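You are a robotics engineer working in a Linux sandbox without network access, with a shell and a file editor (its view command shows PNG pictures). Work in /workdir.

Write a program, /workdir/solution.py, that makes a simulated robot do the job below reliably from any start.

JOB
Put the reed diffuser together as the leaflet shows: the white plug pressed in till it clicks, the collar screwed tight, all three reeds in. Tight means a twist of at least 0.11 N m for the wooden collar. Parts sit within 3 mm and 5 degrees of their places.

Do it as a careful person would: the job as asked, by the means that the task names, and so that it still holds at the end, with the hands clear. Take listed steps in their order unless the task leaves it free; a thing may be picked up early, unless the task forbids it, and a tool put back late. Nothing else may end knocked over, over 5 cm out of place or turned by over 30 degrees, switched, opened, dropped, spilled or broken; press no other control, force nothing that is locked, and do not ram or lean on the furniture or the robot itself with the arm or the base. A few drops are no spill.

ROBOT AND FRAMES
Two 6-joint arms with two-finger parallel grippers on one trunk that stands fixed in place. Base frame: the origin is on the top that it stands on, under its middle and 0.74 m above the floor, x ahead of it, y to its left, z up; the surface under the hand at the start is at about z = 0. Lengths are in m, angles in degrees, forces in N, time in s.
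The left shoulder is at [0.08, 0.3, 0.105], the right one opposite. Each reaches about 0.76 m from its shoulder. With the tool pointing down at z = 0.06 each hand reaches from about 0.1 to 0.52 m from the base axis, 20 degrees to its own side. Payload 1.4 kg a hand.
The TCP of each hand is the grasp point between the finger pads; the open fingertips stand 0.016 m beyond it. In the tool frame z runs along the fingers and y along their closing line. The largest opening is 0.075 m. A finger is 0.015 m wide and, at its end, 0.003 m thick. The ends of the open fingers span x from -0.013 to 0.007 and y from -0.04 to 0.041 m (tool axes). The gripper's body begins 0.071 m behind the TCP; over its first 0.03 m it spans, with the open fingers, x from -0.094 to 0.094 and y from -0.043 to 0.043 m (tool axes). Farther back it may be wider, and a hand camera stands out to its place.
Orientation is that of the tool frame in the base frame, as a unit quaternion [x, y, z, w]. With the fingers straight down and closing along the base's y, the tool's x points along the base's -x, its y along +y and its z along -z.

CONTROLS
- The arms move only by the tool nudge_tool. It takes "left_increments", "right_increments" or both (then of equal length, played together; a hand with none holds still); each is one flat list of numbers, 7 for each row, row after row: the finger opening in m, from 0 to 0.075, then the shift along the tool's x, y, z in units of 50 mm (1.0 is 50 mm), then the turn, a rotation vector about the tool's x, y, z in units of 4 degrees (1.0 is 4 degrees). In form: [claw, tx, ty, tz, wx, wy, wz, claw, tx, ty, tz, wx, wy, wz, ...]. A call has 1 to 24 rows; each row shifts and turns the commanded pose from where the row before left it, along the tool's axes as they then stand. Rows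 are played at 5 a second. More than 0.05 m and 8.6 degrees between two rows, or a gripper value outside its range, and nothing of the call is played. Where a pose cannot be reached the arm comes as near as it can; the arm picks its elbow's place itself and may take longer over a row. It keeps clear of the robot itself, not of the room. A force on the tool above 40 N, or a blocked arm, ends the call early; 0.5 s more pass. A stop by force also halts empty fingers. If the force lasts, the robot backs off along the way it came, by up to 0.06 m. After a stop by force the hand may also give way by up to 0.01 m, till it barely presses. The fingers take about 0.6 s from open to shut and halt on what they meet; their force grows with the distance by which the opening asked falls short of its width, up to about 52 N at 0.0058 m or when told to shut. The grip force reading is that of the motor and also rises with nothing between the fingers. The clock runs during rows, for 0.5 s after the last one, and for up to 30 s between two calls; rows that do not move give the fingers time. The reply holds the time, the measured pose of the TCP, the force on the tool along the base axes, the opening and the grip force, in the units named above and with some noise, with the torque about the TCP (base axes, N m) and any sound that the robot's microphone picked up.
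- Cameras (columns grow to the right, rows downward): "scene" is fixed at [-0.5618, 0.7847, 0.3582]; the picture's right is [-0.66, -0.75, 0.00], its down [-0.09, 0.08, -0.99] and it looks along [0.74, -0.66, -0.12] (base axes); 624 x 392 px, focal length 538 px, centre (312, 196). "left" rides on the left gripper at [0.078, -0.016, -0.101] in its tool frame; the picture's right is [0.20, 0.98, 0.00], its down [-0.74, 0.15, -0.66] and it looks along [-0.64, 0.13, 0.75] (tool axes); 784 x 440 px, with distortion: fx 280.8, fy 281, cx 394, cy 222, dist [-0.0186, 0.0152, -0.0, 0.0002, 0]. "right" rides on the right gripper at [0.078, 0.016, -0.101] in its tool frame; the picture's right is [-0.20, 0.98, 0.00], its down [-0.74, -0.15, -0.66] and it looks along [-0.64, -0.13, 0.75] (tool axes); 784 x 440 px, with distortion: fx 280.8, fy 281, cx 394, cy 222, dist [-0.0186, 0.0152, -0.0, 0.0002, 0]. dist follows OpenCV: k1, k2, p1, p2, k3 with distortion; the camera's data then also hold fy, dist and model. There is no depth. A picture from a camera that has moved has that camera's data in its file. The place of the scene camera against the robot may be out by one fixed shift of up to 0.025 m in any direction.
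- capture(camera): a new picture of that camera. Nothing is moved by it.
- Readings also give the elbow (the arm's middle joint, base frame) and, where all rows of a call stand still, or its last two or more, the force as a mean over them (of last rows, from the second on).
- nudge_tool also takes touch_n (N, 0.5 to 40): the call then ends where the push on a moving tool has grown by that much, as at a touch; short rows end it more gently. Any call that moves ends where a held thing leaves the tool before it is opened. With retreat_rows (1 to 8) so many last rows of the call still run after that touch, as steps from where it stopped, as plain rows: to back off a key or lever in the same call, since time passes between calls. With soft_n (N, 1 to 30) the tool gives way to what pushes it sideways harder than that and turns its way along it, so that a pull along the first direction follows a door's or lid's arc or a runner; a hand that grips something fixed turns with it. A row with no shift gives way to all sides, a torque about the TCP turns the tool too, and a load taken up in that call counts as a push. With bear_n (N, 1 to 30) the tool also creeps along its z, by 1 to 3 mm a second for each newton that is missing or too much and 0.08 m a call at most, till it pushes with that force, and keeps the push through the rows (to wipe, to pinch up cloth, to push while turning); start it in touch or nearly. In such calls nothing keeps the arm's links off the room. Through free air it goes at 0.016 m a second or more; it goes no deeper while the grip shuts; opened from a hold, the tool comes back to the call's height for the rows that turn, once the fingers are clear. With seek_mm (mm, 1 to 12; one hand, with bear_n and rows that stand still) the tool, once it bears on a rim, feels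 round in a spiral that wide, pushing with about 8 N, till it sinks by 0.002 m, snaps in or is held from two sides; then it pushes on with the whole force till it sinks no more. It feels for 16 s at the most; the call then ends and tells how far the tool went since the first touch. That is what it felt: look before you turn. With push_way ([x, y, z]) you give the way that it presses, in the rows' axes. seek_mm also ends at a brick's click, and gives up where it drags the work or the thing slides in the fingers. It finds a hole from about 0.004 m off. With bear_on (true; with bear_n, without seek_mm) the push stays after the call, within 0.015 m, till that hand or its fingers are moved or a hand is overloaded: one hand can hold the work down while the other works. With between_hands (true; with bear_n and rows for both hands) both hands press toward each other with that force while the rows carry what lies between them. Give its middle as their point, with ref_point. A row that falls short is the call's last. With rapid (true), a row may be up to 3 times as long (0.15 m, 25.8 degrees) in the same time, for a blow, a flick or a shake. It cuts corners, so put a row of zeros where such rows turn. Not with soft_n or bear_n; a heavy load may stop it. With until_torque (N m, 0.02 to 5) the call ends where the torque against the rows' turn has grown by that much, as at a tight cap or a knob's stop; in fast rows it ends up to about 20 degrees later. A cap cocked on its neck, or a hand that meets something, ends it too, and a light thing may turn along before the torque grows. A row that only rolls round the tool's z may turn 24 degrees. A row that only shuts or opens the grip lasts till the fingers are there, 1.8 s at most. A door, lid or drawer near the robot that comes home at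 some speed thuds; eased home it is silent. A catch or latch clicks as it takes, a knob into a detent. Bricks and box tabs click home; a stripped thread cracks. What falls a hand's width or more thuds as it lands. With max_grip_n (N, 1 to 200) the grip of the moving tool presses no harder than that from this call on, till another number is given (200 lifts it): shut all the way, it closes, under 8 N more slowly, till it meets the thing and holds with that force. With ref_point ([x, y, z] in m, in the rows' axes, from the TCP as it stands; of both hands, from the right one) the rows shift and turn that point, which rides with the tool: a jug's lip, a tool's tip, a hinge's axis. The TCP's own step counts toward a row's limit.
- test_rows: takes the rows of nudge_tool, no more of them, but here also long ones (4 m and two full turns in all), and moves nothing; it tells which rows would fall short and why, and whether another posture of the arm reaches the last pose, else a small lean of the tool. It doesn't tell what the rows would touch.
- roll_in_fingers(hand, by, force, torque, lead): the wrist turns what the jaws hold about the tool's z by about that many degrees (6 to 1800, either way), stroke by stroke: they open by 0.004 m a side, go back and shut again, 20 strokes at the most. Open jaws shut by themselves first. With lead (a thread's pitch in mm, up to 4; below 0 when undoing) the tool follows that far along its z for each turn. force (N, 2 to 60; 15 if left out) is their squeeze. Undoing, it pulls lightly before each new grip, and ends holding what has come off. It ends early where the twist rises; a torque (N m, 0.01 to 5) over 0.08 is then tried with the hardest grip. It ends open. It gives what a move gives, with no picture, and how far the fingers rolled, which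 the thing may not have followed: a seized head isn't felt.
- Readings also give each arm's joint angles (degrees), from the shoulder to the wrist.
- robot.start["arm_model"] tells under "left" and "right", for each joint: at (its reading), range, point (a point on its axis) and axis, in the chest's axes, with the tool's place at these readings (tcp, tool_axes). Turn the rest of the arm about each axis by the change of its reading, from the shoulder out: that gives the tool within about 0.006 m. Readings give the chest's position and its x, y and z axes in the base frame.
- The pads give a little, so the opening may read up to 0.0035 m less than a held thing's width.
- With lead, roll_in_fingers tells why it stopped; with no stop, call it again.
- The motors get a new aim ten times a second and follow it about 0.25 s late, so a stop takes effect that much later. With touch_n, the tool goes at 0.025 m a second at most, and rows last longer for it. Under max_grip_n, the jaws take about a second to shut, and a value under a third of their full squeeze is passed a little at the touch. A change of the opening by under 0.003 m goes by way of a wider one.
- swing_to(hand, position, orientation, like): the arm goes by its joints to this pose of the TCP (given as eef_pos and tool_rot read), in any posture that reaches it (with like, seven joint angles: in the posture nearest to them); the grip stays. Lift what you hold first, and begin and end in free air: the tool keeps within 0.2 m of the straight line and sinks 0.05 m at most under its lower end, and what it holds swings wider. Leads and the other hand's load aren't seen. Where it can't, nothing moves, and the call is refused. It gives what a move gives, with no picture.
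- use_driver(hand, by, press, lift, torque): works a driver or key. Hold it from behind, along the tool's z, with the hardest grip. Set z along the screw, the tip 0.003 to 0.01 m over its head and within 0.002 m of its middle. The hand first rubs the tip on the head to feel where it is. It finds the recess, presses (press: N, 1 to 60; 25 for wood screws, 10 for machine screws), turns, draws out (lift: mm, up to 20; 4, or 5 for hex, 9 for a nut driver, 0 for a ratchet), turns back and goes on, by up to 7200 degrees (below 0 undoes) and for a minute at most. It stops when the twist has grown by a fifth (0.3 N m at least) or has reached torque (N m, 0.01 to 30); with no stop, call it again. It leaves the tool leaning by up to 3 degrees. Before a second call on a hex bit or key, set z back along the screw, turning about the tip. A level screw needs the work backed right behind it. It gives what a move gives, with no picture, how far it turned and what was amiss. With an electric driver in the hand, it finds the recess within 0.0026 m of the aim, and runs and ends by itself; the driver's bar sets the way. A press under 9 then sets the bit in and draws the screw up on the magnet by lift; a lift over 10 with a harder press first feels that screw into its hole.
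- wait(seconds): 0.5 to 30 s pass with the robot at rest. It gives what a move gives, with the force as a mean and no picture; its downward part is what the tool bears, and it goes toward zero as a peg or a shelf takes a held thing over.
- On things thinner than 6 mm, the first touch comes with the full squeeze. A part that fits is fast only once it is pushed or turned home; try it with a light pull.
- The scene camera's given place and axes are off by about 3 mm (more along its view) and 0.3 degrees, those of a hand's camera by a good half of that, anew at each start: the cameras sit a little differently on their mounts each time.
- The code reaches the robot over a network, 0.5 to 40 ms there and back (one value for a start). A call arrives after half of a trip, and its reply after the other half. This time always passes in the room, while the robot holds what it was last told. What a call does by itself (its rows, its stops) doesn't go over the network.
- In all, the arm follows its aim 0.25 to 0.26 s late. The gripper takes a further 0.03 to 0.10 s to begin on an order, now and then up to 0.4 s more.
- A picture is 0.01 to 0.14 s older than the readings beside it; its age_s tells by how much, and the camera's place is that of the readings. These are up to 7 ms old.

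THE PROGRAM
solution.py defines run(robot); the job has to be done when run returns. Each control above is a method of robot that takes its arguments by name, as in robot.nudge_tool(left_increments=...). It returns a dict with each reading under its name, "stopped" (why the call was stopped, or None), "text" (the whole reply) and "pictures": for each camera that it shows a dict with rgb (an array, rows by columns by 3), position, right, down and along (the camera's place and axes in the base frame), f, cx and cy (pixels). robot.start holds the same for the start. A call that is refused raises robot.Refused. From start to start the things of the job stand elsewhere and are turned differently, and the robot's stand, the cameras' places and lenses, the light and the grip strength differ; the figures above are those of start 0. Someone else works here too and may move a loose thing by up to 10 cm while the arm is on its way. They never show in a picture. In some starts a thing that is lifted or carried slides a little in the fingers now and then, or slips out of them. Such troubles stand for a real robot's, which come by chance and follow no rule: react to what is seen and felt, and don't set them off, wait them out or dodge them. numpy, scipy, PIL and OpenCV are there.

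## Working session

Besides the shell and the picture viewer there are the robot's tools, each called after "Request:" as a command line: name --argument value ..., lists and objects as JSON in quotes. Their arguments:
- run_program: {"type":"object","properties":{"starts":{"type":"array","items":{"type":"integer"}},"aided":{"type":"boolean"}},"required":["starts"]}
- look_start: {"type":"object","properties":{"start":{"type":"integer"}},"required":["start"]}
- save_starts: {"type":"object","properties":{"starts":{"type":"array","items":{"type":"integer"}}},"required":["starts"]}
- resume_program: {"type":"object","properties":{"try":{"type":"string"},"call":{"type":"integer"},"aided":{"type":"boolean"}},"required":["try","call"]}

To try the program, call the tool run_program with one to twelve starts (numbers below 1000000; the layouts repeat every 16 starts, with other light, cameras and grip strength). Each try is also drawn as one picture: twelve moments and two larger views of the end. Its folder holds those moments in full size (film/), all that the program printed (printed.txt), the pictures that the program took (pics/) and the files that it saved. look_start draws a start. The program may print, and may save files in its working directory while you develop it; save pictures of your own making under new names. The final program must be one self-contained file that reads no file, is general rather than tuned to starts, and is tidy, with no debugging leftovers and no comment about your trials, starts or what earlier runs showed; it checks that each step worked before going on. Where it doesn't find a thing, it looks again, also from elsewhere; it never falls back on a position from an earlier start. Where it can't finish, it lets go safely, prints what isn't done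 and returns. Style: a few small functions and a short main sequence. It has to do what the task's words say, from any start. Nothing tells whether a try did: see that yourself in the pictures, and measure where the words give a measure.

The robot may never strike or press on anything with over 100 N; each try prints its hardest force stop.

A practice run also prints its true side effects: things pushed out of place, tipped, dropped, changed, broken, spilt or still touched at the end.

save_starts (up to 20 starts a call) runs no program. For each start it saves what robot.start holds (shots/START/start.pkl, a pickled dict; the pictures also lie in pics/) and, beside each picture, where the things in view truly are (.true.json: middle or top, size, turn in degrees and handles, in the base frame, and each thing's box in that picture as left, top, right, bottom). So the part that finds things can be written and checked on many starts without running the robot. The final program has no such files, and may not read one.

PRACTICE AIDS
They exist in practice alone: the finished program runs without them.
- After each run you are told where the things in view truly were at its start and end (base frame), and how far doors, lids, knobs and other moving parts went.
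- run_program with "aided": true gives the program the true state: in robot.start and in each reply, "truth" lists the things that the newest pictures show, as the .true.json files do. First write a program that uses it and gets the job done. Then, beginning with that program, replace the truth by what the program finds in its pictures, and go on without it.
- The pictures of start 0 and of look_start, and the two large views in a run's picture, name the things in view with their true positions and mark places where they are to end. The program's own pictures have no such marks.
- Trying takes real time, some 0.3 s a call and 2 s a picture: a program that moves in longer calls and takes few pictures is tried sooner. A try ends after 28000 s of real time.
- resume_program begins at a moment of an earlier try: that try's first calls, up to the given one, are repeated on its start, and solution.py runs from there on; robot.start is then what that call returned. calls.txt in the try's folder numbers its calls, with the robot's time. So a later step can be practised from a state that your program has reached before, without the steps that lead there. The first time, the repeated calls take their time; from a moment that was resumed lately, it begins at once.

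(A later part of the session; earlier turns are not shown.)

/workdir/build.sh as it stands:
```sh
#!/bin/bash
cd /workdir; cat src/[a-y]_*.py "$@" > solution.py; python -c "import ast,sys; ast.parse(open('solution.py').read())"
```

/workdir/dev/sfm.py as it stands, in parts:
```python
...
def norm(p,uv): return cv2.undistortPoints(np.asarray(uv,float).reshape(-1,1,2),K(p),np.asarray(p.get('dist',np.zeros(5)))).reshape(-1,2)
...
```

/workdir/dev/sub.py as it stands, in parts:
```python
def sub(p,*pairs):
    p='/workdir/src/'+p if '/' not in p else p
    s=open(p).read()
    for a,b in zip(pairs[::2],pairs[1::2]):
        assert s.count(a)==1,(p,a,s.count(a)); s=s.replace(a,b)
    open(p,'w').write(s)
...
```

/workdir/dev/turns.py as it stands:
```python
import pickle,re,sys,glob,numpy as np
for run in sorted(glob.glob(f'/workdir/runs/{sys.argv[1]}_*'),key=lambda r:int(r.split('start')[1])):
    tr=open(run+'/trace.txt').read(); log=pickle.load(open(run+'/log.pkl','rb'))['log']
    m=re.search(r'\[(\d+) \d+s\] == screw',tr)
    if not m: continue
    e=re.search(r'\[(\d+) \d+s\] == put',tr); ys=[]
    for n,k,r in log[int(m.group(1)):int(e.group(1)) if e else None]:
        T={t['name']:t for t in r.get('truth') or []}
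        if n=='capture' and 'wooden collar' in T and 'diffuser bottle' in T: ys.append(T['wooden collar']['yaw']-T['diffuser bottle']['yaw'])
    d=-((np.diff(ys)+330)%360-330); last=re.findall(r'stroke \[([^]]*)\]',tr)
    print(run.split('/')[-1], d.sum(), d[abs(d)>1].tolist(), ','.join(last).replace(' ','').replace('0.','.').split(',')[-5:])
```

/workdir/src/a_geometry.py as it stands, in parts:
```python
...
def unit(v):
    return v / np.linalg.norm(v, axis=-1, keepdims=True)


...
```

```bash
cd /workdir && cat src/j_hand.py src/k_steps.py src/m_main.py dev/z_dev.py
```

```text
# ---------------------------------------------------------------- taking, lining up and letting go

CARRY_GRIP, FULL_GRIP = 45, 200


def is_between_fingers(arm, shape):
    return -0.0036 < arm.width() - 2 * shape.radius < 0.002 and arm.width() > 0.001


def check_held(arm):
    if not is_between_fingers(arm, arm.held.shape):
        raise Setback(f"the {arm.held.name} has slipped out")


def sight(arm, thing):
    """Sets the thing's place right by a picture of the hand's own camera."""
    pose, quality = best_fit([arm.look()], thing.shape, [thing.pose], (0.008, 0.008, 0.0), 0.5)
    if quality < SURE[thing.shape] - 0.1:
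        raise Setback(f"the {thing.name} is not seen where it was")
    thing.pose = pose


def reach_for(room, arm, thing, tool):
    """Brings the open fingers round a thing, looking at it on the way."""
    grip = np.linalg.inv(thing.pose) @ tool
    arm.set_fingers(opening_for(thing.shape))
    travel(room, arm, arm.solve(backed_off(tool)))
    for back in (0.04, 0.0):
        sight(arm, thing)
        arm.settle(thing.pose @ grip @ shift(-UP * back), tolerance=0.0005 + back)


def grip(arm, thing, force):
    """Shuts the fingers on a thing. Returns its pose in the tool frame, as the pads centre and square it."""
    sight(arm, thing)
    if thing.shape is REED and tilt_of(thing.pose) > 80:
        sink(arm, 3, arm.pose()[2, 3] - 0.004, rows=3)
    arm.set_fingers(0.0, max_grip_n=force)
    if not is_between_fingers(arm, thing.shape):
        raise Setback(f"the fingers missed the {thing.name}")
    hold = np.linalg.inv(arm.pose()) @ thing.pose
    lean = np.degrees(np.arctan2(hold[0, 2], hold[2, 2]))
    return shift(carry(hold, -UP * thing.shape.depth) * [1, 0, 1]) @ turn("y", lean) @ shift(UP * thing.shape.depth)


def pick_up(room, arm, thing, tool):
    reach_for(room, arm, thing, tool)
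    arm.hold, arm.held = grip(arm, thing, CARRY_GRIP), thing
    arm.move(*way_out(arm.aimed_pose(), thing.shape, arm.hold), step=0.015)
    check_held(arm)


def fetch(room, thing, use):
    """Takes a thing with a grip that suits its use. If there is none, it is first laid down better. Returns the arm."""
    if arm := room.holder(thing):
        if use(arm, arm.hold) > 0:
            return arm
        set_down(room, arm)
        raise Setback(f"the {thing.name} had to be laid down for a new grip")
    arm, tool = choose_pick(room, thing, use)
    if arm:
        pick_up(room, arm, thing, tool)
        return arm
    arm, tool = choose_pick(room, thing, lambda arm, hold: EASY * (choose_laying(room, arm, thing.shape, hold) is not None))
    if arm is None:
        raise Stuck(f"there is no grip for the {thing.name}")
    pick_up(room, arm, thing, tool)
    set_down(room, arm)
    raise Setback(f"the {thing.name} had to be laid down for a new grip")


def set_down(room, arm):
    """Lays what the hand holds onto a bare spot of the table."""
    shape = arm.held.shape
    tool = choose_laying(room, arm, shape, arm.hold)
    if tool is None:
        raise Stuck(f"there is no room to lay the {arm.held.name} down")
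    above, high = way_out(tool, shape, arm.hold)
    travel(room, arm, arm.solve(high))
    arm.move(above, shift(UP * 0.012) @ tool, step=0.012)
    sink(arm, 3, tool[2, 3] - 0.015)
    let_go(arm)
    rise(arm)


def let_go(arm, gap=0.016):
    if arm.held:
        arm.held.pose = arm.pose() @ arm.hold
    arm.held = None
    arm.set_fingers(min(arm.width() + gap, OPEN))


def rise(arm):
    """Draws the hand back from the work, as far as it can."""
    tool = arm.aimed_pose()
    stops = way_out(tool, arm.held.shape, arm.hold) if arm.held else [backed_off(tool)]
    path = [arm.solve(pose) for start, end in zip([tool, *stops], stops) for pose in line_between(start, end, 0.015)]
    arm.play(list(itertools.takewhile(lambda q: arm.spare_range(q) > 1, path)))


def sink(arm, force, lowest, rows=8):
    """Lowers the tool till it bears with this force or the TCP is at its lowest."""
    heights = [arm.pose()[2, 3]]
    while len(heights) < 12 and heights[-1] > lowest and (len(heights) < 3 or heights[-2] - heights[-1] > 0.0005):
        arm.bear_down(force, rows)
        arm.relax()
        heights.append(arm.pose()[2, 3])


def measure_hold(room, arm, lookouts):
    """Measures the held part against the bottle's head, with the own camera and that of the other hand."""
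    shape, hand = arm.held.shape, gripper_blocks(arm.pose(), arm.width())
    views = [view.without(*hand) for view in look_from(room, room.other(arm), lookouts)] + [arm.look()]
    check_held(arm)
    expected = arm.pose() @ arm.hold
    views = [view.without(*fitted_reeds(room)) for view in align_on_head(room, views, [shape.corners(expected)])]
    if not from_two_sides(shape.seen_in(views, expected), shape.middle(expected)):
        raise Setback(f"the {arm.held.name} is hidden")
    pivot = shift(-UP * shape.depth)
    for leans, reach in (([0], 0.003), ([-24, -16, -8, -4, 0, 4, 8, 16, 24], 0.008)):
        guesses = [expected @ pivot @ turn("y", lean) @ np.linalg.inv(pivot) for lean in leans]
        pose, quality = best_fit(views, shape, guesses, (reach,) * 3, (0.5, 2))
        if quality > SURE[shape] + (0.03 if len(leans) == 1 else -0.1):
            arm.hold = np.linalg.inv(arm.pose()) @ pose
            return
    raise Setback(f"the {arm.held.name} is not seen in the fingers")


def line_up(room, arm, spin, offsets):
    """Brings the held part upright to the last but one of these offsets from the bottle's head, by way of the first."""
    shape = arm.held.shape

    def tool_at(offset):
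        return shift(room.head().pose[:3, 3] + offset) @ turn("z", spin) @ np.linalg.inv(arm.hold)

    travel(room, arm, arm.solve(tool_at(offsets[0])))
    later = [arm.solve(tool) for tool in (*map(tool_at, offsets), backed_off(tool_at(offsets[-1])))]
    points = column(room.head().pose[:3, 3], (0.03, -0.02, 0.08) if shape is REED else (0.015, -0.005, 0.05), 0.02)
    lookouts = spread_out(viewpoints(room, room.other(arm), points, (20, 48), others=later), 2)
    miss_allowed, tilt_allowed = (0.0006, 1.0) if shape is REED else (0.001, 3.0)
    for attempt in range(6):
        measure_hold(room, arm, lookouts)
        now, wanted = arm.pose() @ arm.hold, tool_at(offsets[-2]) @ arm.hold
        miss = carry(wanted, -UP * shape.height) - carry(now, -UP * shape.height)
        if max(np.linalg.norm(miss * [1, 1, 0.2]) / miss_allowed, tilt_of(now) / tilt_allowed) < 1 + 0.15 * attempt:
            arm.settle(shift(miss) @ arm.pose())
            return
        arm.settle(tool_at(offsets[-2] if np.linalg.norm(miss) < 0.008 or tilt_of(now) < 3 else offsets[0]), step=0.008)
    raise Setback(f"the {arm.held.name} does not come to rest over the bottle")


# ---------------------------------------------------------------- the steps of the leaflet

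GAP = 0.024
TIGHT, TURN_STEP, SCREW_PUSH = 0.13, 15.0, 25.0


def set_on(room, thing, top):
    """Sets a part onto the bottle's head, where its top is to come to rest at about this height."""
    offsets = np.outer([thing.shape.height + GAP, top - room.head().pose[2, 3]], UP)

    def stance(arm, hold):
        return best_stance(stances(room, arm, thing.shape, hold, room.head().pose[:3, 3] + offsets))

    arm = fetch(room, thing, lambda arm, hold: stance(arm, hold)[0])
    line_up(room, arm, stance(arm, arm.hold)[1], offsets)
    seat = arm.pose()[2, 3] - (offsets[0] - offsets[1])[2]
    arm.move(shift(-UP * (GAP - 0.004)) @ arm.aimed_pose(), step=0.006)
    sink(arm, 6, seat - 0.006)
    check_held(arm)
    if abs(arm.pose()[2, 3] - seat) > 0.006:
        raise Setback(f"the {thing.name} did not come to rest in its place")
    let_go(arm)
    thing.fitted = True
    room.note_head(room.bottle.pose)
    rise(arm)
    park(room)


def set_plug_in(room):
    if not room.plug.fitted:
        set_on(room, room.plug, PLUG_TOP)


def press_plug_home(room):
    """Presses on the plug's rim with both fingertips till it clicks."""
    if room.has_clicked():
        return
    arm, first, length = choose_stroke(room)
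    reach_for(room, arm, room.plug, shift(room.plug.pose[:3, 3] + UP * 0.014) @ turn("z", -length / 2) @ first)
    arm.set_fingers(0.021)
    lowest = arm.pose()[2, 3] - 0.018
    for force in (6, 14, 24, 32):
        if not room.has_clicked():
            sink(arm, force, lowest)
    rise(arm)
    park(room)
    if not room.has_clicked():
        raise Setback("the plug did not click in")
    room.note_head(room.plug.pose)


def set_collar_on(room):
    if not room.collar.fitted:
        set_on(room, room.collar, COLLAR_TOP_LOOSE)


def stroke(room, arm, hold, degrees):
    """Turns the gripped collar clockwise step by step. The hand pushes straight down and evens out every other force
    and torque, so the bottle stands flat and its grip on the table bears the twist. Returns the twist at each step."""
    start, twists, turned_before = arm.pose(), [], room.turned
    axis = carry(start @ hold, -UP * COLLAR.depth)
    asked = np.r_[UP * 0.6 * SCREW_PUSH, 0, 0, 0]
    for angle in [0, 0, *np.linspace(0, degrees, int(np.ceil(degrees / TURN_STEP)) + 1)]:
        tool = spun(start, axis, -angle)
        q = arm.solve(tool)
        arm.swing(q - arm.yielding(q, asked), still=4)
        miss = np.r_[UP, np.cross(axis - tool[:3, 3], UP)] * SCREW_PUSH - arm.wrench()
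        asked[:5] += 0.6 * miss[:5]
        twists += [-miss[5]] if angle else []
        room.turned = turned_before + angle
        if is_tight(twists):
            break
    arm.swing(arm.joints())
    return twists


def is_tight(twists):
    return len(twists) >= 3 and min(twists[-3:]) > TIGHT


def screw_collar_tight(room):
    """Screws the collar down stroke by stroke till it takes the bottle along."""
    collar, twists = room.collar, []
    arm, first, length = choose_stroke(room)
    reach_for(room, arm, collar, shift(collar.pose[:3, 3]) @ first)
    while True:
        hold = grip(arm, collar, FULL_GRIP)
        twists += stroke(room, arm, hold, length)
        let_go(arm, 0.022)
        room.note_head(arm.pose() @ hold)
        if is_tight(twists) or len(twists) * TURN_STEP > 1500:
            break
        arm.move(*(collar.pose @ turn("z", -back) @ first for back in np.arange(length - SPINS[1], -1, -SPINS[1])))
        arm.settle(collar.pose @ first, tolerance=0.001)
    rise(arm)
    park(room)
    if not is_tight(twists) or room.head_top() > COLLAR_TOP + 0.001:
        raise Setback("the collar is not down and tight")


def put_in_reed(room, reed, sector):
    """Lowers a reed into a sector of the plug till the fingers are just over the other reeds, and lets it slide home."""
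    tips = [sector + unit(sector) * 0.03 + UP * 0.014, sector + UP * 0.007, sector - UP * 0.031]
    offsets = np.array(tips) + UP * REED.height

    def stance(arm, hold):
        return best_stance(stances(room, arm, REED, hold, room.collar.pose[:3, 3] + offsets))

    arm = fetch(room, reed, lambda arm, hold: stance(arm, hold)[0])
    line_up(room, arm, stance(arm, arm.hold)[1], offsets)
    start = arm.aimed_pose()
    for depth in (0.02, 0.038):
        arm.move(shift(-UP * depth) @ start, step=0.004, still=3)
        if arm.wrench()[2] > 7:
            raise Setback("the reed stands on the plug")
    let_go(arm, 0.01)
    reed.fitted, reed.pose = True, shift((room.collar.pose[:3, 3] + sector) * LEVEL + UP * REED_TOP)
    rise(arm)
    park(room)


def put_reeds_in(room):
    while len(free := free_sectors(room)):
        loose = [reed for reed in room.reeds if not reed.fitted]
        room.at_work = min(loose, key=lambda reed: (not room.holder(reed), np.linalg.norm(reed.middle() - room.bottle.middle())))
        put_in_reed(room, room.at_work, free[0])


# ---------------------------------------------------------------- the job

ATTEMPTS = 10


def park(room):
    for arm in sorted(room.arms, key=lambda arm: -arm.pose()[2, 3]):
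        if abs(arm.joints() - PARK).max() > 3:
            travel(room, arm, PARK)


def back_off(room):
    """Takes the hands away from the work. What they still carry stays in them."""
    for arm in room.arms:
        arm.rest()
        arm.relax()
        if arm.opening == 0 and not (arm.held and is_between_fingers(arm, arm.held.shape)):
            let_go(arm)
        if arm.pose()[2, 3] < ABOVE_BOTTLE + 0.02 or arm.held:
            rise(arm)
    park(room)


def insist(room, step, thing):
    """Does a step. After a setback it backs off, finds the bottle and the thing at work anew and tries again."""
    room.at_work = thing
    for attempt in range(ATTEMPTS):
        try:
            if attempt:
                back_off(room)
                search(room, room.bottle)
                if not room.at_work.fitted and not room.holder(room.at_work):
                    search(room, room.at_work)
            return step(room)
        except Setback as setback:
            print(f"Setback: {setback}.")
    raise Stuck("there were too many setbacks")


def give_up(room):
    """Lays down what the hands still hold and takes them away."""
    try:
        back_off(room)
        for arm in room.arms:
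            if arm.held:
                set_down(room, arm)
        park(room)
    except (Stuck, Setback) as trouble:
        print(f"The hands cannot be cleared, as {trouble}.")


def run(robot):
    room = Room(robot)
    steps = [(set_plug_in, room.plug), (press_plug_home, room.plug), (set_collar_on, room.collar),
             (screw_collar_tight, room.collar), (put_reeds_in, room.reeds[0])]
    try:
        get_bearings(room)
        while steps:
            insist(room, *steps[0])
            steps.pop(0)
        print("The diffuser is put together.")
    except (Stuck, Setback) as trouble:
        give_up(room)
        print(f"Not done, as {trouble}: {', '.join(step.__name__.replace('_', ' ') for step, _ in steps)}.")


# ================= dev instrumentation
import pickle, time, glob, traceback
np.set_printoptions(precision=4, suppress=True, linewidth=200)
G = globals(); DEV = {}; REAL = {}
class Rec:
    def __init__(s, robot):
        s.robot, s.start, s.Refused, s.log, s.truth, s.t = robot, robot.start, robot.Refused, [('start', {}, robot.start)], {}, 0
    def __getattr__(s, name):
        def call(**kw):
            t0 = time.time(); r = getattr(s.robot, name)(**kw); REAL[name] = REAL.get(name, 0) + time.time() - t0; s.t = r.get('t', s.t)
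            lean = dict(r)
            if 'pictures' in r: lean['pictures'] = {k: {a: b for a, b in p.items() if a != 'rgb'} for k, p in r['pictures'].items()}
            s.log.append((name, kw, lean))
            if name == 'capture' and r.get('truth'):
                s.truth.update({t['name']: t for t in r['truth']}); s.truth['reeds'] = [t for t in r['truth'] if t['name'] == 'diffuser reed']
            if r.get('heard'): say('  HEARD', r['heard'])
            if r.get('stopped'): say('  STOPPED', r['stopped'])
            return r
        return call
LOG = open('trace.txt', 'w')
def say(*a):
    r = DEV['robot']; print(f'[{len(r.log) - 1} {r.t:.0f}s]', *a, flush=True, file=LOG)
def mm(v): return np.round(np.asarray(v) * 1000, 1).tolist()
def hook(name, after=None, before=None):
    f = G[name]
    def g(*a, **k):
        if before: before(*a, **k)
        out = f(*a, **k)
        if after: after(out, *a, **k)
        return out
    g.__name__ = name; G[name] = g
NAMES = {'plug': 'neck plug', 'collar': 'wooden collar', 'bottle': 'diffuser bottle'}
def off_truth(thing, pose):
    T = DEV['robot'].truth
    if not T or pose is None: return ''
    mid = thing.shape.middle(pose) - (UP * .05 if thing.name == 'bottle' else 0)
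    cs = T.get('reeds') if thing.name == 'reed' else [T[NAMES[thing.name]]] if NAMES[thing.name] in T else []
    if not cs: return ''
    t = min(cs, key=lambda t: np.linalg.norm(mid - t['centre']))
    return f"err {mm(mid - t['centre'])} true tilt {t['tilt']}"
def snapshot(room, tag):
    rec = DEV['robot']
    for a in room.arms: a.robot = None
    shapes = [t.shape for t in room.things]
    state = dict(arms=[{k: v for k, v in a.__dict__.items() if k not in ('robot', 'held', 'reply', 'first_view')} for a in room.arms], held=[room.things.index(a.held) if a.held else None for a in room.arms],
                 things=[{k: v for k, v in t.__dict__.items() if k != 'shape'} for t in [room.bottle, room.plug, room.collar, *room.reeds]],
                 room={k: v for k, v in room.__dict__.items() if k in ('leaflet', 'sockets', 'boards', 'turned')}, tag=tag, t=rec.t, call=len(rec.log) - 1 + DEV.get('base', 0))
    for a in room.arms: a.robot = rec
    DEV.setdefault('snaps', []).append(copy.deepcopy(state))
    say('== ' + tag, 'call', state['call'])
Q = []
hook('best_fit', lambda out, views, shape, *a, **k: Q.append(round(float(out[1]), 2)))
def qs(): out = list(Q); Q.clear(); return out
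hook('choose_pick', lambda out, room, thing, *a: say('pick', thing.name, out[0] and out[0].side, out[0] and round(angle_between(-out[1][:3, 2], thing.pose[:3, 2]))))
hook('choose_stroke', lambda out, room: say('stroke by', out[0].side, round(180 - tilt_of(out[1])), out[2]))
hook('set_down', None, lambda room, arm: say('SET DOWN'))
ATTEMPTS = 6
hook('locate', lambda out, room, thing, views: say('locate', thing.name, len(views), out, qs(), [(mm(t.middle()), round(tilt_of(t.pose)), off_truth(t, t.pose)) for t in (room.reeds if thing.name == 'reed' else [thing]) if t.pose is not None]))
hook('sight', lambda out, arm, thing: say(' sight', qs(), 'moved', mm(thing.pose[:3, 3] - DEV['was']), off_truth(thing, thing.pose)), lambda arm, thing: DEV.update(was=thing.pose[:3, 3].copy()))
hook('grip', lambda out, arm, thing, *a: say(' grip', arm.width(), mm(out[:3, 3])))
def after_hold(out, room, arm, *a):
    now = arm.pose() @ arm.hold
    say(' hold', qs(), 'tip-head', mm(carry(now, -UP * arm.held.shape.height) - room.head().pose[:3, 3]), 'tilt', round(tilt_of(now), 1), 'H', mm(arm.hold[:3, 3]), 'part', off_truth(arm.held, now), 'head', off_truth(room.head(), room.head().pose))
hook('measure_hold', after_hold)
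hook('align_on_head', lambda out, room, views, *a: say(' aligned', len(out), 'of', len(views), [int(np.linalg.norm(v.origin - room.head().pose[:3, 3]) * 100) for v in out], mm(room.head().pose[:3, 3])))
hook('sink', lambda out, arm, force, lowest, **k: say(' sink', force, 'over lowest', mm(arm.pose()[2, 3] - lowest), 'top', arm.held and mm((arm.pose() @ arm.hold)[2, 3]), arm.wrench()[:3]))
hook('stroke', lambda out, room, arm, hold, *a: say(' stroke', np.round(out, 2).tolist(), 'F', arm.wrench().round(2), 'top', mm((arm.pose() @ hold)[:3, 3])))
hook('free_sectors', lambda out, room: say('free', qs(), len(out), [(round(tilt_of(r.pose), 1), off_truth(r, r.pose)) for r in room.reeds if r.fitted]))
hook('rib_heading', lambda out, room, views: say(' ribs', out, DEV['robot'].truth.get('neck plug', {}).get('yaw')))
hook('insist', None, lambda room, step, *a: snapshot(room, step.__name__))
hook('put_in_reed', None, lambda room, *a: snapshot(room, 'put_in_reed'))
_Room = Room
class Room(_Room):
    def __init__(s, robot):
        _Room.__init__(s, robot); DEV['room'] = s
_Setback_init = Setback.__init__
def _sb(s, *a):
    _Setback_init(s, *a); say('SETBACK', *a, qs())
Setback.__init__ = _sb
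_run, _bearings, _insist = run, get_bearings, insist
def run(robot):
    rec = DEV['robot'] = Rec(robot); t0 = time.time()
    if robot.start['t'] > 1:
        for f in sorted(glob.glob('/workdir/runs/*/snaps.pkl'), reverse=True):
            start, snaps = pickle.load(open(f, 'rb'))
            hit = [s for s in snaps if abs(s['t'] - robot.start['t']) < .05]
            if hit: break
        state = hit[0]; rec.start = start; DEV['base'] = state['call']; print('resumed from', f, state['tag'])
        def restore(room):
            now = rec.wait(seconds=.5)
            for t, d in zip(room.things, state['things']): t.__dict__.update(d)
            for a, d, h in zip(room.arms, state['arms'], state['held']): a.__dict__.update(d); a.reply = now; a.held = None if h is None else room.things[h]
            room.__dict__.update(state['room'])
        def insist2(room, step, *a):
            if DEV.get('go') or step.__name__.startswith(state['tag'].replace('put_in_reed', 'put_reeds')):
                DEV['go'] = True; return _insist(room, step, *a)
        G['get_bearings'], G['insist'] = restore, insist2
    try: _run(rec)
    except Exception: say(traceback.format_exc()); print(traceback.format_exc()[-400:])
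    finally:
        pickle.dump(dict(log=rec.log, errors=[a.error for a in DEV['room'].arms]), open('log.pkl', 'wb'))
        pickle.dump((rec.start, DEV.get('snaps', [])), open('snaps.pkl', 'wb'))
        say('end; real', round(time.time() - t0), 'cpu', round(time.process_time()), {k: round(v) for k, v in REAL.items()})
```

```bash
cd /workdir && cat dev/sub.py && python - <<'E'
exec(open('dev/sub.py').read())
sub('src/a_geometry.py', "return v / np.linalg.norm(v, axis=-1, keepdims=True)", "return v / np.maximum(np.linalg.norm(v, axis=-1, keepdims=True), 1e-15)")
E
./build.sh dev/z_dev.py && python -m pyflakes solution.py 2>/dev/null | head; cat /tmp/t2.py; ls runs | tail -30
```

```text
def sub(p,*pairs):
    p='/workdir/src/'+p if '/' not in p else p
    s=open(p).read()
    for a,b in zip(pairs[::2],pairs[1::2]):
        assert s.count(a)==1,(p,a,s.count(a)); s=s.replace(a,b)
    open(p,'w').write(s)
def redef(p,name,text):
    """Replaces the top-level def of that name."""
    import re
    p='/workdir/src/'+p if '/' not in p else p
    s=open(p).read(); m=re.search(r'^def '+name+r'\(.*?(?=^\S|\Z)',s,re.S|re.M); assert m,name
    s=s[:m.start()]+(text.strip('\n')+'\n\n\n' if text else '')+s[m.end():]
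    open(p,'w').write(s.rstrip('\n')+'\n')
exec(open('/workdir/dev/off.py').read())
for s in range(int(sys.argv[1]),16,2):
    room, views, T = room_of(s); t0=time.time()
    room.leaflet = find_leaflet(views)
    room.plug.pose = find_part(room, views, PLUG, [.016]); room.collar.pose = find_part(room, views, COLLAR, [.02]); room.bottle.pose = find_part(room, views, BOTTLE, [.1], True)
    R = find_reeds(room, views)
    for r, P in zip(room.reeds, R): r.pose = P
    room.boards = overlay(views, .009, like_board)
    pickle.dump((room.leaflet, [t.pose for t in room.things], room.boards), open(f'/workdir/dev/room_{s}.pkl','wb'))
    e = lambda t, n, dz=0: ((t.middle()-T[n]['centre']-UP*dz)*1000).round()
    print(s, e(room.plug,'neck plug'), e(room.collar,'wooden collar'), e(room.bottle,'diffuser bottle',.05), len(R), [float(min(np.linalg.norm(REED.middle(P)-t['centre']) for t in T['reeds']).round(3)) for P in R], round((room.boards>.5).sum()*4e-6/.0225,2), round(time.time()-t0), flush=True)
018_start9
019_start0
019_start1
019_start10
019_start11
019_start12
019_start2
019_start3
019_start4
019_start5
019_start6
019_start7
019_start8
020_start13
020_start14
020_start15
020_start9
021_start9
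022_start0
022_start1
022_start10
022_start11
022_start2
022_start3
022_start4
022_start5
022_start6
022_start7
022_start8
022_start9
```

Request:
run_program --starts '[12,13,14,15,16,17,18,19,20,21,22,23]' --aided true

```text
start 12: the program ran to its end; ended at 992 s after 531 calls; force stops 0; side effects: none; picture: runs/023_start12/film.png
truly, at the start (base frame, m): diffuser bottle middle [0.131, 0.152, 0.05], turned 165.0 degrees; diffuser reed middle [0.235, -0.064, 0.097], turned -91.0 degrees; diffuser reed middle [0.269, -0.114, 0.097], turned -91.0 degrees; diffuser reed middle [0.303, -0.165, 0.097], turned -91.0 degrees; neck plug middle [0.14, 0.003, 0.01], turned -38.0 degrees; wooden collar middle [0.389, 0.116, 0.015], turned 90.0 degrees; collar board middle [0.281, 0.249, 0.005], turned -70.0 degrees; reed board middle [0.267, -0.113, 0.02], turned -91.0 degrees; diffuser leaflet middle [0.561, 0.084, 0.133], turned -90.0 degrees
truly, at the end (base frame, m): diffuser bottle middle [0.129, 0.146, 0.05], turned 127.0 degrees; diffuser reed middle [0.303, 0.002, 0.003], turned 90.0 degrees; diffuser reed middle [0.269, -0.114, 0.097], turned -91.0 degrees; diffuser reed middle [0.303, -0.165, 0.097], turned -91.0 degrees; neck plug middle [0.129, 0.146, 0.098], turned 27.0 degrees; wooden collar middle [0.129, 0.146, 0.099], turned 38.0 degrees; collar board middle [0.281, 0.249, 0.005], turned -70.0 degrees; reed board middle [0.267, -0.113, 0.02], turned -91.0 degrees; diffuser leaflet middle [0.561, 0.084, 0.133], turned -90.0 degrees
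Setback: the left arm has no free way.
Setback: the bottle is not seen where it was.
Setback: the bottle is not seen where it was.
Setback: the left arm has no free way.
Setback: the left arm has no free way.
Setback: the left arm has no free way.
Not done, as there were too many setbacks: put reeds in.

start 13: the program ran to its end; ended at 1359 s after 838 calls; force stops 0; side effects: none; picture: runs/023_start13/film.png
truly, at the start (base frame, m): diffuser bottle middle [0.186, -0.191, 0.05], turned 147.0 degrees; diffuser reed middle [0.282, -0.217, 0.097], turned -90.0 degrees; diffuser reed middle [0.317, -0.271, 0.097], turned -90.0 degrees; diffuser reed middle [0.35, -0.321, 0.097], turned -90.0 degrees; neck plug middle [0.307, 0.043, 0.019], turned 93.0 degrees; reed board middle [0.315, -0.27, 0.02], turned -90.0 degrees; collar board middle [0.312, 0.043, 0.005], turned -86.0 degrees; diffuser leaflet middle [0.587, -0.041, 0.133], turned -93.0 degrees
truly, at the end (base frame, m): diffuser bottle middle [0.203, -0.192, 0.05], turned 51.0 degrees; diffuser reed middle [0.197, -0.189, 0.095], turned -130.0 degrees; diffuser reed middle [0.204, -0.198, 0.095], turned -83.0 degrees; diffuser reed middle [0.205, -0.186, 0.095], turned -56.0 degrees; neck plug middle [0.203, -0.192, 0.098], turned -19.0 degrees; wooden collar middle [0.203, -0.192, 0.099], turned 147.0 degrees; reed board middle [0.308, -0.266, 0.02], turned -98.0 degrees; collar board middle [0.312, 0.043, 0.005], turned -86.0 degrees
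Setback: the reed is not seen where it was.
Setback: the reed is not seen where it was.
Setback: the reed does not come to rest over the bottle.
The diffuser is put together.

start 14: the program ran to its end; ended at 896 s after 540 calls; force stops 0; side effects: none; picture: runs/023_start14/film.png
truly, at the start (base frame, m): diffuser bottle middle [0.129, 0.047, 0.05], turned 103.0 degrees; diffuser reed middle [0.232, -0.121, 0.097], turned -90.0 degrees; diffuser reed middle [0.267, -0.171, 0.097], turned -90.0 degrees; diffuser reed middle [0.303, -0.219, 0.097], turned -90.0 degrees; wooden collar middle [0.342, 0.24, 0.019], turned 170.0 degrees; reed board middle [0.265, -0.17, 0.02], turned -90.0 degrees; collar board middle [0.256, 0.156, 0.005], turned -90.0 degrees; diffuser leaflet middle [0.526, 0.013, 0.133], turned -87.0 degrees; sample candle middle [0.206, -0.395, -0.161], turned -90.0 degrees; box leaflet middle [0.799, -0.27, 0.013], turned -90.0 degrees
truly, at the end (base frame, m): diffuser bottle middle [0.13, 0.048, 0.05], turned 62.0 degrees; diffuser reed middle [0.124, 0.047, 0.094], turned -103.0 degrees; diffuser reed middle [0.132, 0.043, 0.095], turned -98.0 degrees; diffuser reed middle [0.135, 0.053, 0.095], turned -43.0 degrees; neck plug middle [0.13, 0.048, 0.098], turned -132.0 degrees; wooden collar middle [0.13, 0.048, 0.099], turned 34.0 degrees; reed board middle [0.265, -0.17, 0.02], turned -90.0 degrees; collar board middle [0.256, 0.156, 0.005], turned -90.0 degrees
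Setback: the left arm has no free way.
The diffuser is put together.

start 15: the program ran to its end; ended at 1154 s after 694 calls; force stops 0; side effects: none; picture: runs/023_start15/film.png
truly, at the start (base frame, m): diffuser bottle middle [0.24, -0.319, 0.05], turned 65.0 degrees; diffuser reed middle [0.232, -0.109, 0.097], turned -90.0 degrees; diffuser reed middle [0.267, -0.159, 0.097], turned -90.0 degrees; diffuser reed middle [0.302, -0.209, 0.097], turned -90.0 degrees; neck plug middle [0.366, 0.045, 0.01], turned -162.0 degrees; wooden collar middle [0.242, 0.214, 0.024], turned 170.0 degrees; collar board middle [0.251, 0.193, 0.005], turned -108.0 degrees; reed board middle [0.265, -0.158, 0.02], turned -90.0 degrees; diffuser leaflet middle [0.525, 0.014, 0.133], turned -86.0 degrees
truly, at the end (base frame, m): diffuser bottle middle [0.25, -0.324, 0.05], turned -13.0 degrees; diffuser reed middle [0.256, -0.324, 0.095], turned -169.0 degrees; diffuser reed middle [0.247, -0.329, 0.095], turned -114.0 degrees; diffuser reed middle [0.246, -0.319, 0.095], turned -139.0 degrees; neck plug middle [0.25, -0.324, 0.098], turned 62.0 degrees; wooden collar middle [0.25, -0.324, 0.099], turned -23.0 degrees; collar board middle [0.251, 0.193, 0.005], turned -108.0 degrees; reed board middle [0.257, -0.167, 0.02], turned -89.0 degrees
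Setback: the collar is not seen where it was.
Setback: the reed is not seen where it was.
The diffuser is put together.

start 16: the program ran to its end; ended at 1220 s after 742 calls; force stops 0; side effects: none; picture: runs/023_start16/film.png
truly, at the start (base frame, m): diffuser bottle middle [0.249, -0.041, 0.05], turned -148.0 degrees; diffuser reed middle [0.268, -0.198, 0.097], turned -70.0 degrees; diffuser reed middle [0.318, -0.233, 0.097], turned -70.0 degrees; diffuser reed middle [0.369, -0.267, 0.097], turned -70.0 degrees; neck plug middle [0.427, -0.069, 0.01], turned 149.0 degrees; wooden collar middle [0.424, 0.019, 0.015], turned 163.0 degrees; reed board middle [0.316, -0.232, 0.02], turned -70.0 degrees; collar board middle [0.29, 0.129, 0.005], turned -106.0 degrees; diffuser leaflet middle [0.575, -0.035, 0.133], turned -90.0 degrees
truly, at the end (base frame, m): diffuser bottle middle [0.252, -0.039, 0.05], turned -173.0 degrees; diffuser reed middle [0.248, -0.035, 0.095], turned -31.0 degrees; diffuser reed middle [0.248, -0.043, 0.094], turned -45.0 degrees; diffuser reed middle [0.253, -0.046, 0.094], turned -5.0 degrees; neck plug middle [0.252, -0.039, 0.098], turned 72.0 degrees; wooden collar middle [0.252, -0.039, 0.099], turned 48.0 degrees; reed board middle [0.316, -0.232, 0.02], turned -70.0 degrees; collar board middle [0.29, 0.129, 0.005], turned -106.0 degrees
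Setback: the reed stands on the plug.
Setback: the reed stands on the plug.
Setback: the reed stands on the plug.
Setback: the reed is not seen where it was.
Not done, as there is no grip for the reed: put reeds in.

start 17: the program ran to its end; ended at 869 s after 585 calls; force stops 0; side effects: none; picture: runs/023_start17/film.png
truly, at the start (base frame, m): diffuser bottle middle [0.268, 0.018, 0.05], turned -146.0 degrees; diffuser reed middle [0.203, -0.099, 0.097], turned -73.0 degrees; diffuser reed middle [0.251, -0.136, 0.097], turned -73.0 degrees; neck plug middle [0.372, 0.279, 0.01], turned -115.0 degrees; wooden collar middle [0.349, 0.102, 0.02], turned -75.0 degrees; collar board middle [0.265, 0.17, 0.005], turned -90.0 degrees; reed board middle [0.249, -0.136, 0.02], turned -73.0 degrees; diffuser leaflet middle [0.554, -0.021, 0.133], turned -86.0 degrees
truly, at the end (base frame, m): diffuser bottle middle [0.272, 0.023, 0.05], turned -168.0 degrees; diffuser reed middle [0.273, 0.029, 0.095], turned -71.0 degrees; diffuser reed middle [0.266, 0.02, 0.095], turned -42.0 degrees; diffuser reed middle [0.276, 0.02, 0.095], turned -50.0 degrees; neck plug middle [0.272, 0.023, 0.098], turned 142.0 degrees; wooden collar middle [0.272, 0.023, 0.099], turned -149.0 degrees; collar board middle [0.265, 0.17, 0.005], turned -90.0 degrees; reed board middle [0.25, -0.135, 0.02], turned -74.0 degrees
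The diffuser is put together.

start 18: the program ran to its end; ended at 889 s after 585 calls; force stops 0; side effects: none; picture: runs/023_start18/film.png
truly, at the start (base frame, m): diffuser bottle middle [0.206, -0.022, 0.05], turned -145.0 degrees; diffuser reed middle [0.317, -0.171, 0.097], turned -90.0 degrees; diffuser reed middle [0.352, -0.221, 0.097], turned -90.0 degrees; wooden collar middle [0.266, 0.302, 0.015], turned 145.0 degrees; collar board middle [0.315, 0.17, 0.005], turned -90.0 degrees; reed board middle [0.315, -0.17, 0.02], turned -90.0 degrees; diffuser leaflet middle [0.604, 0.079, 0.133], turned -93.0 degrees
truly, at the end (base frame, m): diffuser bottle middle [0.212, -0.016, 0.05], turned 175.0 degrees; diffuser reed middle [0.212, -0.009, 0.095], turned -108.0 degrees; diffuser reed middle [0.211, -0.023, 0.095], turned -123.0 degrees; diffuser reed middle [0.216, -0.017, 0.095], turned -33.0 degrees; neck plug middle [0.212, -0.016, 0.098], turned 178.0 degrees; wooden collar middle [0.212, -0.016, 0.099], turned -31.0 degrees; collar board middle [0.315, 0.17, 0.005], turned -90.0 degrees; reed board middle [0.315, -0.17, 0.02], turned -90.0 degrees
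Setback: the left arm cannot reach that far.
The diffuser is put together.

start 19: the program ran to its end; ended at 828 s after 534 calls; force stops 0; side effects: none; picture: runs/023_start19/film.png
truly, at the start (base frame, m): diffuser bottle middle [0.419, 0.123, 0.05], turned -155.0 degrees; diffuser reed middle [0.269, -0.048, 0.097], turned -73.0 degrees; diffuser reed middle [0.317, -0.086, 0.097], turned -73.0 degrees; diffuser reed middle [0.365, -0.123, 0.097], turned -73.0 degrees; neck plug middle [0.188, 0.145, 0.01], turned 49.0 degrees; wooden collar middle [0.401, 0.349, 0.024], turned 95.0 degrees; collar board middle [0.337, 0.287, 0.005], turned -86.0 degrees; reed board middle [0.315, -0.085, 0.02], turned -73.0 degrees; diffuser leaflet middle [0.593, 0.108, 0.133], turned -91.0 degrees
truly, at the end (base frame, m): diffuser bottle middle [0.421, 0.125, 0.05], turned 167.0 degrees; diffuser reed middle [0.426, 0.129, 0.095], turned -48.0 degrees; diffuser reed middle [0.416, 0.124, 0.095], turned -33.0 degrees; diffuser reed middle [0.427, 0.122, 0.095], turned -69.0 degrees; neck plug middle [0.421, 0.125, 0.098], turned 5.0 degrees; wooden collar middle [0.421, 0.125, 0.099], turned 18.0 degrees; collar board middle [0.337, 0.287, 0.005], turned -86.0 degrees; reed board middle [0.315, -0.085, 0.02], turned -73.0 degrees
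The diffuser is put together.

start 20: the program ran to its end; ended at 1476 s after 867 calls; force stops 0; side effects: none; picture: runs/023_start20/film.png
truly, at the start (base frame, m): diffuser bottle middle [0.324, 0.061, 0.05], turned -100.0 degrees; diffuser reed middle [0.18, -0.07, 0.097], turned -92.0 degrees; diffuser reed middle [0.213, -0.121, 0.097], turned -92.0 degrees; diffuser reed middle [0.246, -0.172, 0.097], turned -92.0 degrees; neck plug middle [0.245, 0.353, 0.01], turned -160.0 degrees; wooden collar middle [0.186, 0.246, 0.024], turned 45.0 degrees; collar board middle [0.212, 0.241, 0.005], turned -81.0 degrees; diffuser leaflet middle [0.509, 0.041, 0.133], turned -92.0 degrees; reed board middle [0.211, -0.12, 0.02], turned -92.0 degrees
truly, at the end (base frame, m): diffuser bottle middle [0.322, 0.068, 0.05], turned -132.0 degrees; diffuser reed middle [0.321, 0.072, 0.095], turned -64.0 degrees; diffuser reed middle [0.318, 0.065, 0.095], turned -83.0 degrees; diffuser reed middle [0.327, 0.067, 0.095], turned -39.0 degrees; neck plug middle [0.322, 0.068, 0.098], turned 40.0 degrees; wooden collar middle [0.322, 0.068, 0.099], turned -99.0 degrees; collar board middle [0.212, 0.241, 0.005], turned -81.0 degrees; reed board middle [0.211, -0.12, 0.02], turned -92.0 degrees; diffuser leaflet middle [0.509, 0.041, 0.133], turned -92.0 degrees
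Setback: the collar is not seen where it was.
Setback: the collar is not seen in the fingers.
Setback: the collar is not seen in the fingers.
Setback: the reed is hidden.
The diffuser is put together.

start 21: the program ran to its end; ended at 756 s after 488 calls; force stops 0; side effects: none; picture: runs/023_start21/film.png
truly, at the start (base frame, m): diffuser bottle middle [0.359, -0.012, 0.05], turned 10.0 degrees; diffuser reed middle [0.269, -0.106, 0.097], turned -82.0 degrees; diffuser reed middle [0.311, -0.15, 0.097], turned -82.0 degrees; diffuser reed middle [0.353, -0.195, 0.097], turned -82.0 degrees; neck plug middle [0.423, 0.066, 0.01], turned -9.0 degrees; wooden collar middle [0.297, 0.189, 0.024], turned 98.0 degrees; collar board middle [0.305, 0.198, 0.005], turned -67.0 degrees; reed board middle [0.309, -0.15, 0.02], turned -82.0 degrees; diffuser leaflet middle [0.595, -0.017, 0.133], turned -88.0 degrees
truly, at the end (base frame, m): diffuser bottle middle [0.358, -0.008, 0.05], turned -31.0 degrees; diffuser reed middle [0.355, -0.004, 0.095], turned -72.0 degrees; diffuser reed middle [0.358, -0.014, 0.095], turned -71.0 degrees; diffuser reed middle [0.354, -0.194, 0.097], turned -82.0 degrees; neck plug middle [0.358, -0.008, 0.098], turned -51.0 degrees; wooden collar middle [0.358, -0.008, 0.099], turned 5.0 degrees; collar board middle [0.305, 0.198, 0.005], turned -67.0 degrees; reed board middle [0.311, -0.149, 0.02], turned -82.0 degrees
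The diffuser is put together.

start 22: the program ran to its end; ended at 1966 s after 1187 calls; force stops 0; side effects: none; picture: runs/023_start22/film.png
truly, at the start (base frame, m): diffuser bottle middle [0.389, 0.092, 0.05], turned 82.0 degrees; diffuser reed middle [0.253, -0.061, 0.097], turned -76.0 degrees; diffuser reed middle [0.3, -0.101, 0.097], turned -76.0 degrees; diffuser reed middle [0.346, -0.141, 0.097], turned -76.0 degrees; neck plug middle [0.404, 0.17, 0.01], turned -158.0 degrees; wooden collar middle [0.378, 0.275, 0.02], turned 32.0 degrees; collar board middle [0.287, 0.255, 0.005], turned -100.0 degrees; diffuser leaflet middle [0.579, 0.128, 0.133], turned -80.0 degrees; reed board middle [0.297, -0.1, 0.02], turned -76.0 degrees
truly, at the end (base frame, m): diffuser bottle middle [0.378, 0.081, 0.05], turned 60.0 degrees; diffuser reed middle [0.373, 0.08, 0.094], turned -56.0 degrees; diffuser reed middle [0.381, 0.077, 0.092], turned 72.0 degrees; diffuser reed middle [0.382, 0.086, 0.094], turned -28.0 degrees; wooden collar middle [0.378, 0.081, 0.099], turned 14.0 degrees; collar board middle [0.287, 0.255, 0.005], turned -100.0 degrees; reed board middle [0.297, -0.1, 0.02], turned -76.0 degrees; diffuser leaflet middle [0.579, 0.128, 0.133], turned -80.0 degrees
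Setback: the reed does not come to rest over the bottle.
Setback: the reed stands on the plug.
Setback: the reed does not come to rest over the bottle.
Setback: the reed is not seen where it was.
Setback: the reed is not seen where it was.
Not done, as the reed cannot be found: put reeds in.

start 23: the program ran to its end; ended at 1031 s after 673 calls; force stops 0; side effects: none; picture: runs/023_start23/film.png
truly, at the start (base frame, m): diffuser bottle middle [0.316, -0.093, 0.05], turned 109.0 degrees; diffuser reed middle [0.23, -0.216, 0.097], turned -90.0 degrees; diffuser reed middle [0.267, -0.271, 0.097], turned -90.0 degrees; diffuser reed middle [0.303, -0.322, 0.097], turned -90.0 degrees; neck plug middle [0.154, -0.204, 0.01], turned 74.0 degrees; wooden collar middle [0.22, 0.052, 0.024], turned 157.0 degrees; reed board middle [0.265, -0.27, 0.02], turned -90.0 degrees; collar board middle [0.274, 0.094, 0.005], turned -78.0 degrees; diffuser leaflet middle [0.525, -0.029, 0.133], turned -96.0 degrees
truly, at the end (base frame, m): diffuser bottle middle [0.321, -0.093, 0.05], turned 90.0 degrees; diffuser reed middle [0.325, -0.088, 0.095], turned -63.0 degrees; diffuser reed middle [0.314, -0.092, 0.095], turned -57.0 degrees; diffuser reed middle [0.324, -0.098, 0.095], turned -32.0 degrees; neck plug middle [0.321, -0.093, 0.098], turned 16.0 degrees; wooden collar middle [0.321, -0.093, 0.099], turned 101.0 degrees; reed board middle [0.265, -0.27, 0.02], turned -90.0 degrees; collar board middle [0.274, 0.094, 0.005], turned -78.0 degrees
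Setback: the reed does not come to rest over the bottle.
The diffuser is put together.
```

```bash
cd /workdir; cat dev/tr.sh; python dev/turns.py 023; grep -n "==" runs/023_start21/trace.txt; W=230 dev/tr.sh 023_start21 330
```

```text
#!/bin/bash
# tr.sh RUN from to : compact trace
sed -n "/$2/,/${3:-zzzz}/p" /workdir/runs/$1/trace.txt | sed -E 's/ true tilt / t/g; s/, /,/g; s/ +/ /g; s/\b0\./\./g' | cut -c1-${W:-170}
023_start12 710.0 [90.0, 89.0, 90.0, 89.0, 88.0, 89.0, 89.0, 86.0] ['.11', '.07', '.21', '.4', '.21']
023_start13 720.0 [81.0, 82.0, 81.0, 82.0, 82.0, 81.0, 81.0, 83.0, 67.0] ['.21', '.13', '.21', '.19', '.18']
023_start14 635.0 [128.0, 125.0, 128.0, 127.0, 127.0] ['.07', '.1', '.21', '.17', '.25']
023_start15 721.0 [91.0, 90.0, 93.0, 90.0, 89.0, 90.0, 91.0, 87.0] ['.1', '.1', '.21', '.24', '.27']
023_start16 670.0 [135.0, 134.0, 134.0, 134.0, 133.0] ['.05', '.04', '.15', '.23', '.24']
023_start17 679.0 [135.0, 135.0, 137.0, 136.0, 136.0] ['.02', '.01', '.16', '.3', '.27']
023_start18 670.0 [133.0, 134.0, 135.0, 133.0, 135.0] ['.06', '.12', '.23', '.24', '.23']
023_start19 643.0 [129.0, 128.0, 128.0, 129.0, 129.0] ['.05', '.11', '.21', '.21', '.18']
023_start20 710.0 [144.0, 140.0, 142.0, 143.0, 141.0] ['.03', '.14', '.19', '.23', '.25']
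023_start21 715.0 [119.0, 119.0, 120.0, 118.0, 120.0, 119.0] ['.09', '.11', '.14', '.25', '.23']
023_start22 630.0 [126.0, 127.0, 126.0, 125.0, 126.0] ['.04', '.03', '.17', '.24', '.22']
023_start23 669.0 [112.0, 111.0, 111.0, 112.0, 112.0, 111.0] ['.06', '.08', '.15', '.19', '.24']
5:[60 71s] == set_plug_in call 60
16:[107 166s] == press_plug_home call 107
22:[121 187s] == set_collar_on call 121
33:[170 254s] == screw_collar_tight call 170
58:[319 482s] == put_reeds_in call 319
62:[333 511s] == put_in_reed call 333
75:[393 619s] == put_in_reed call 393
```

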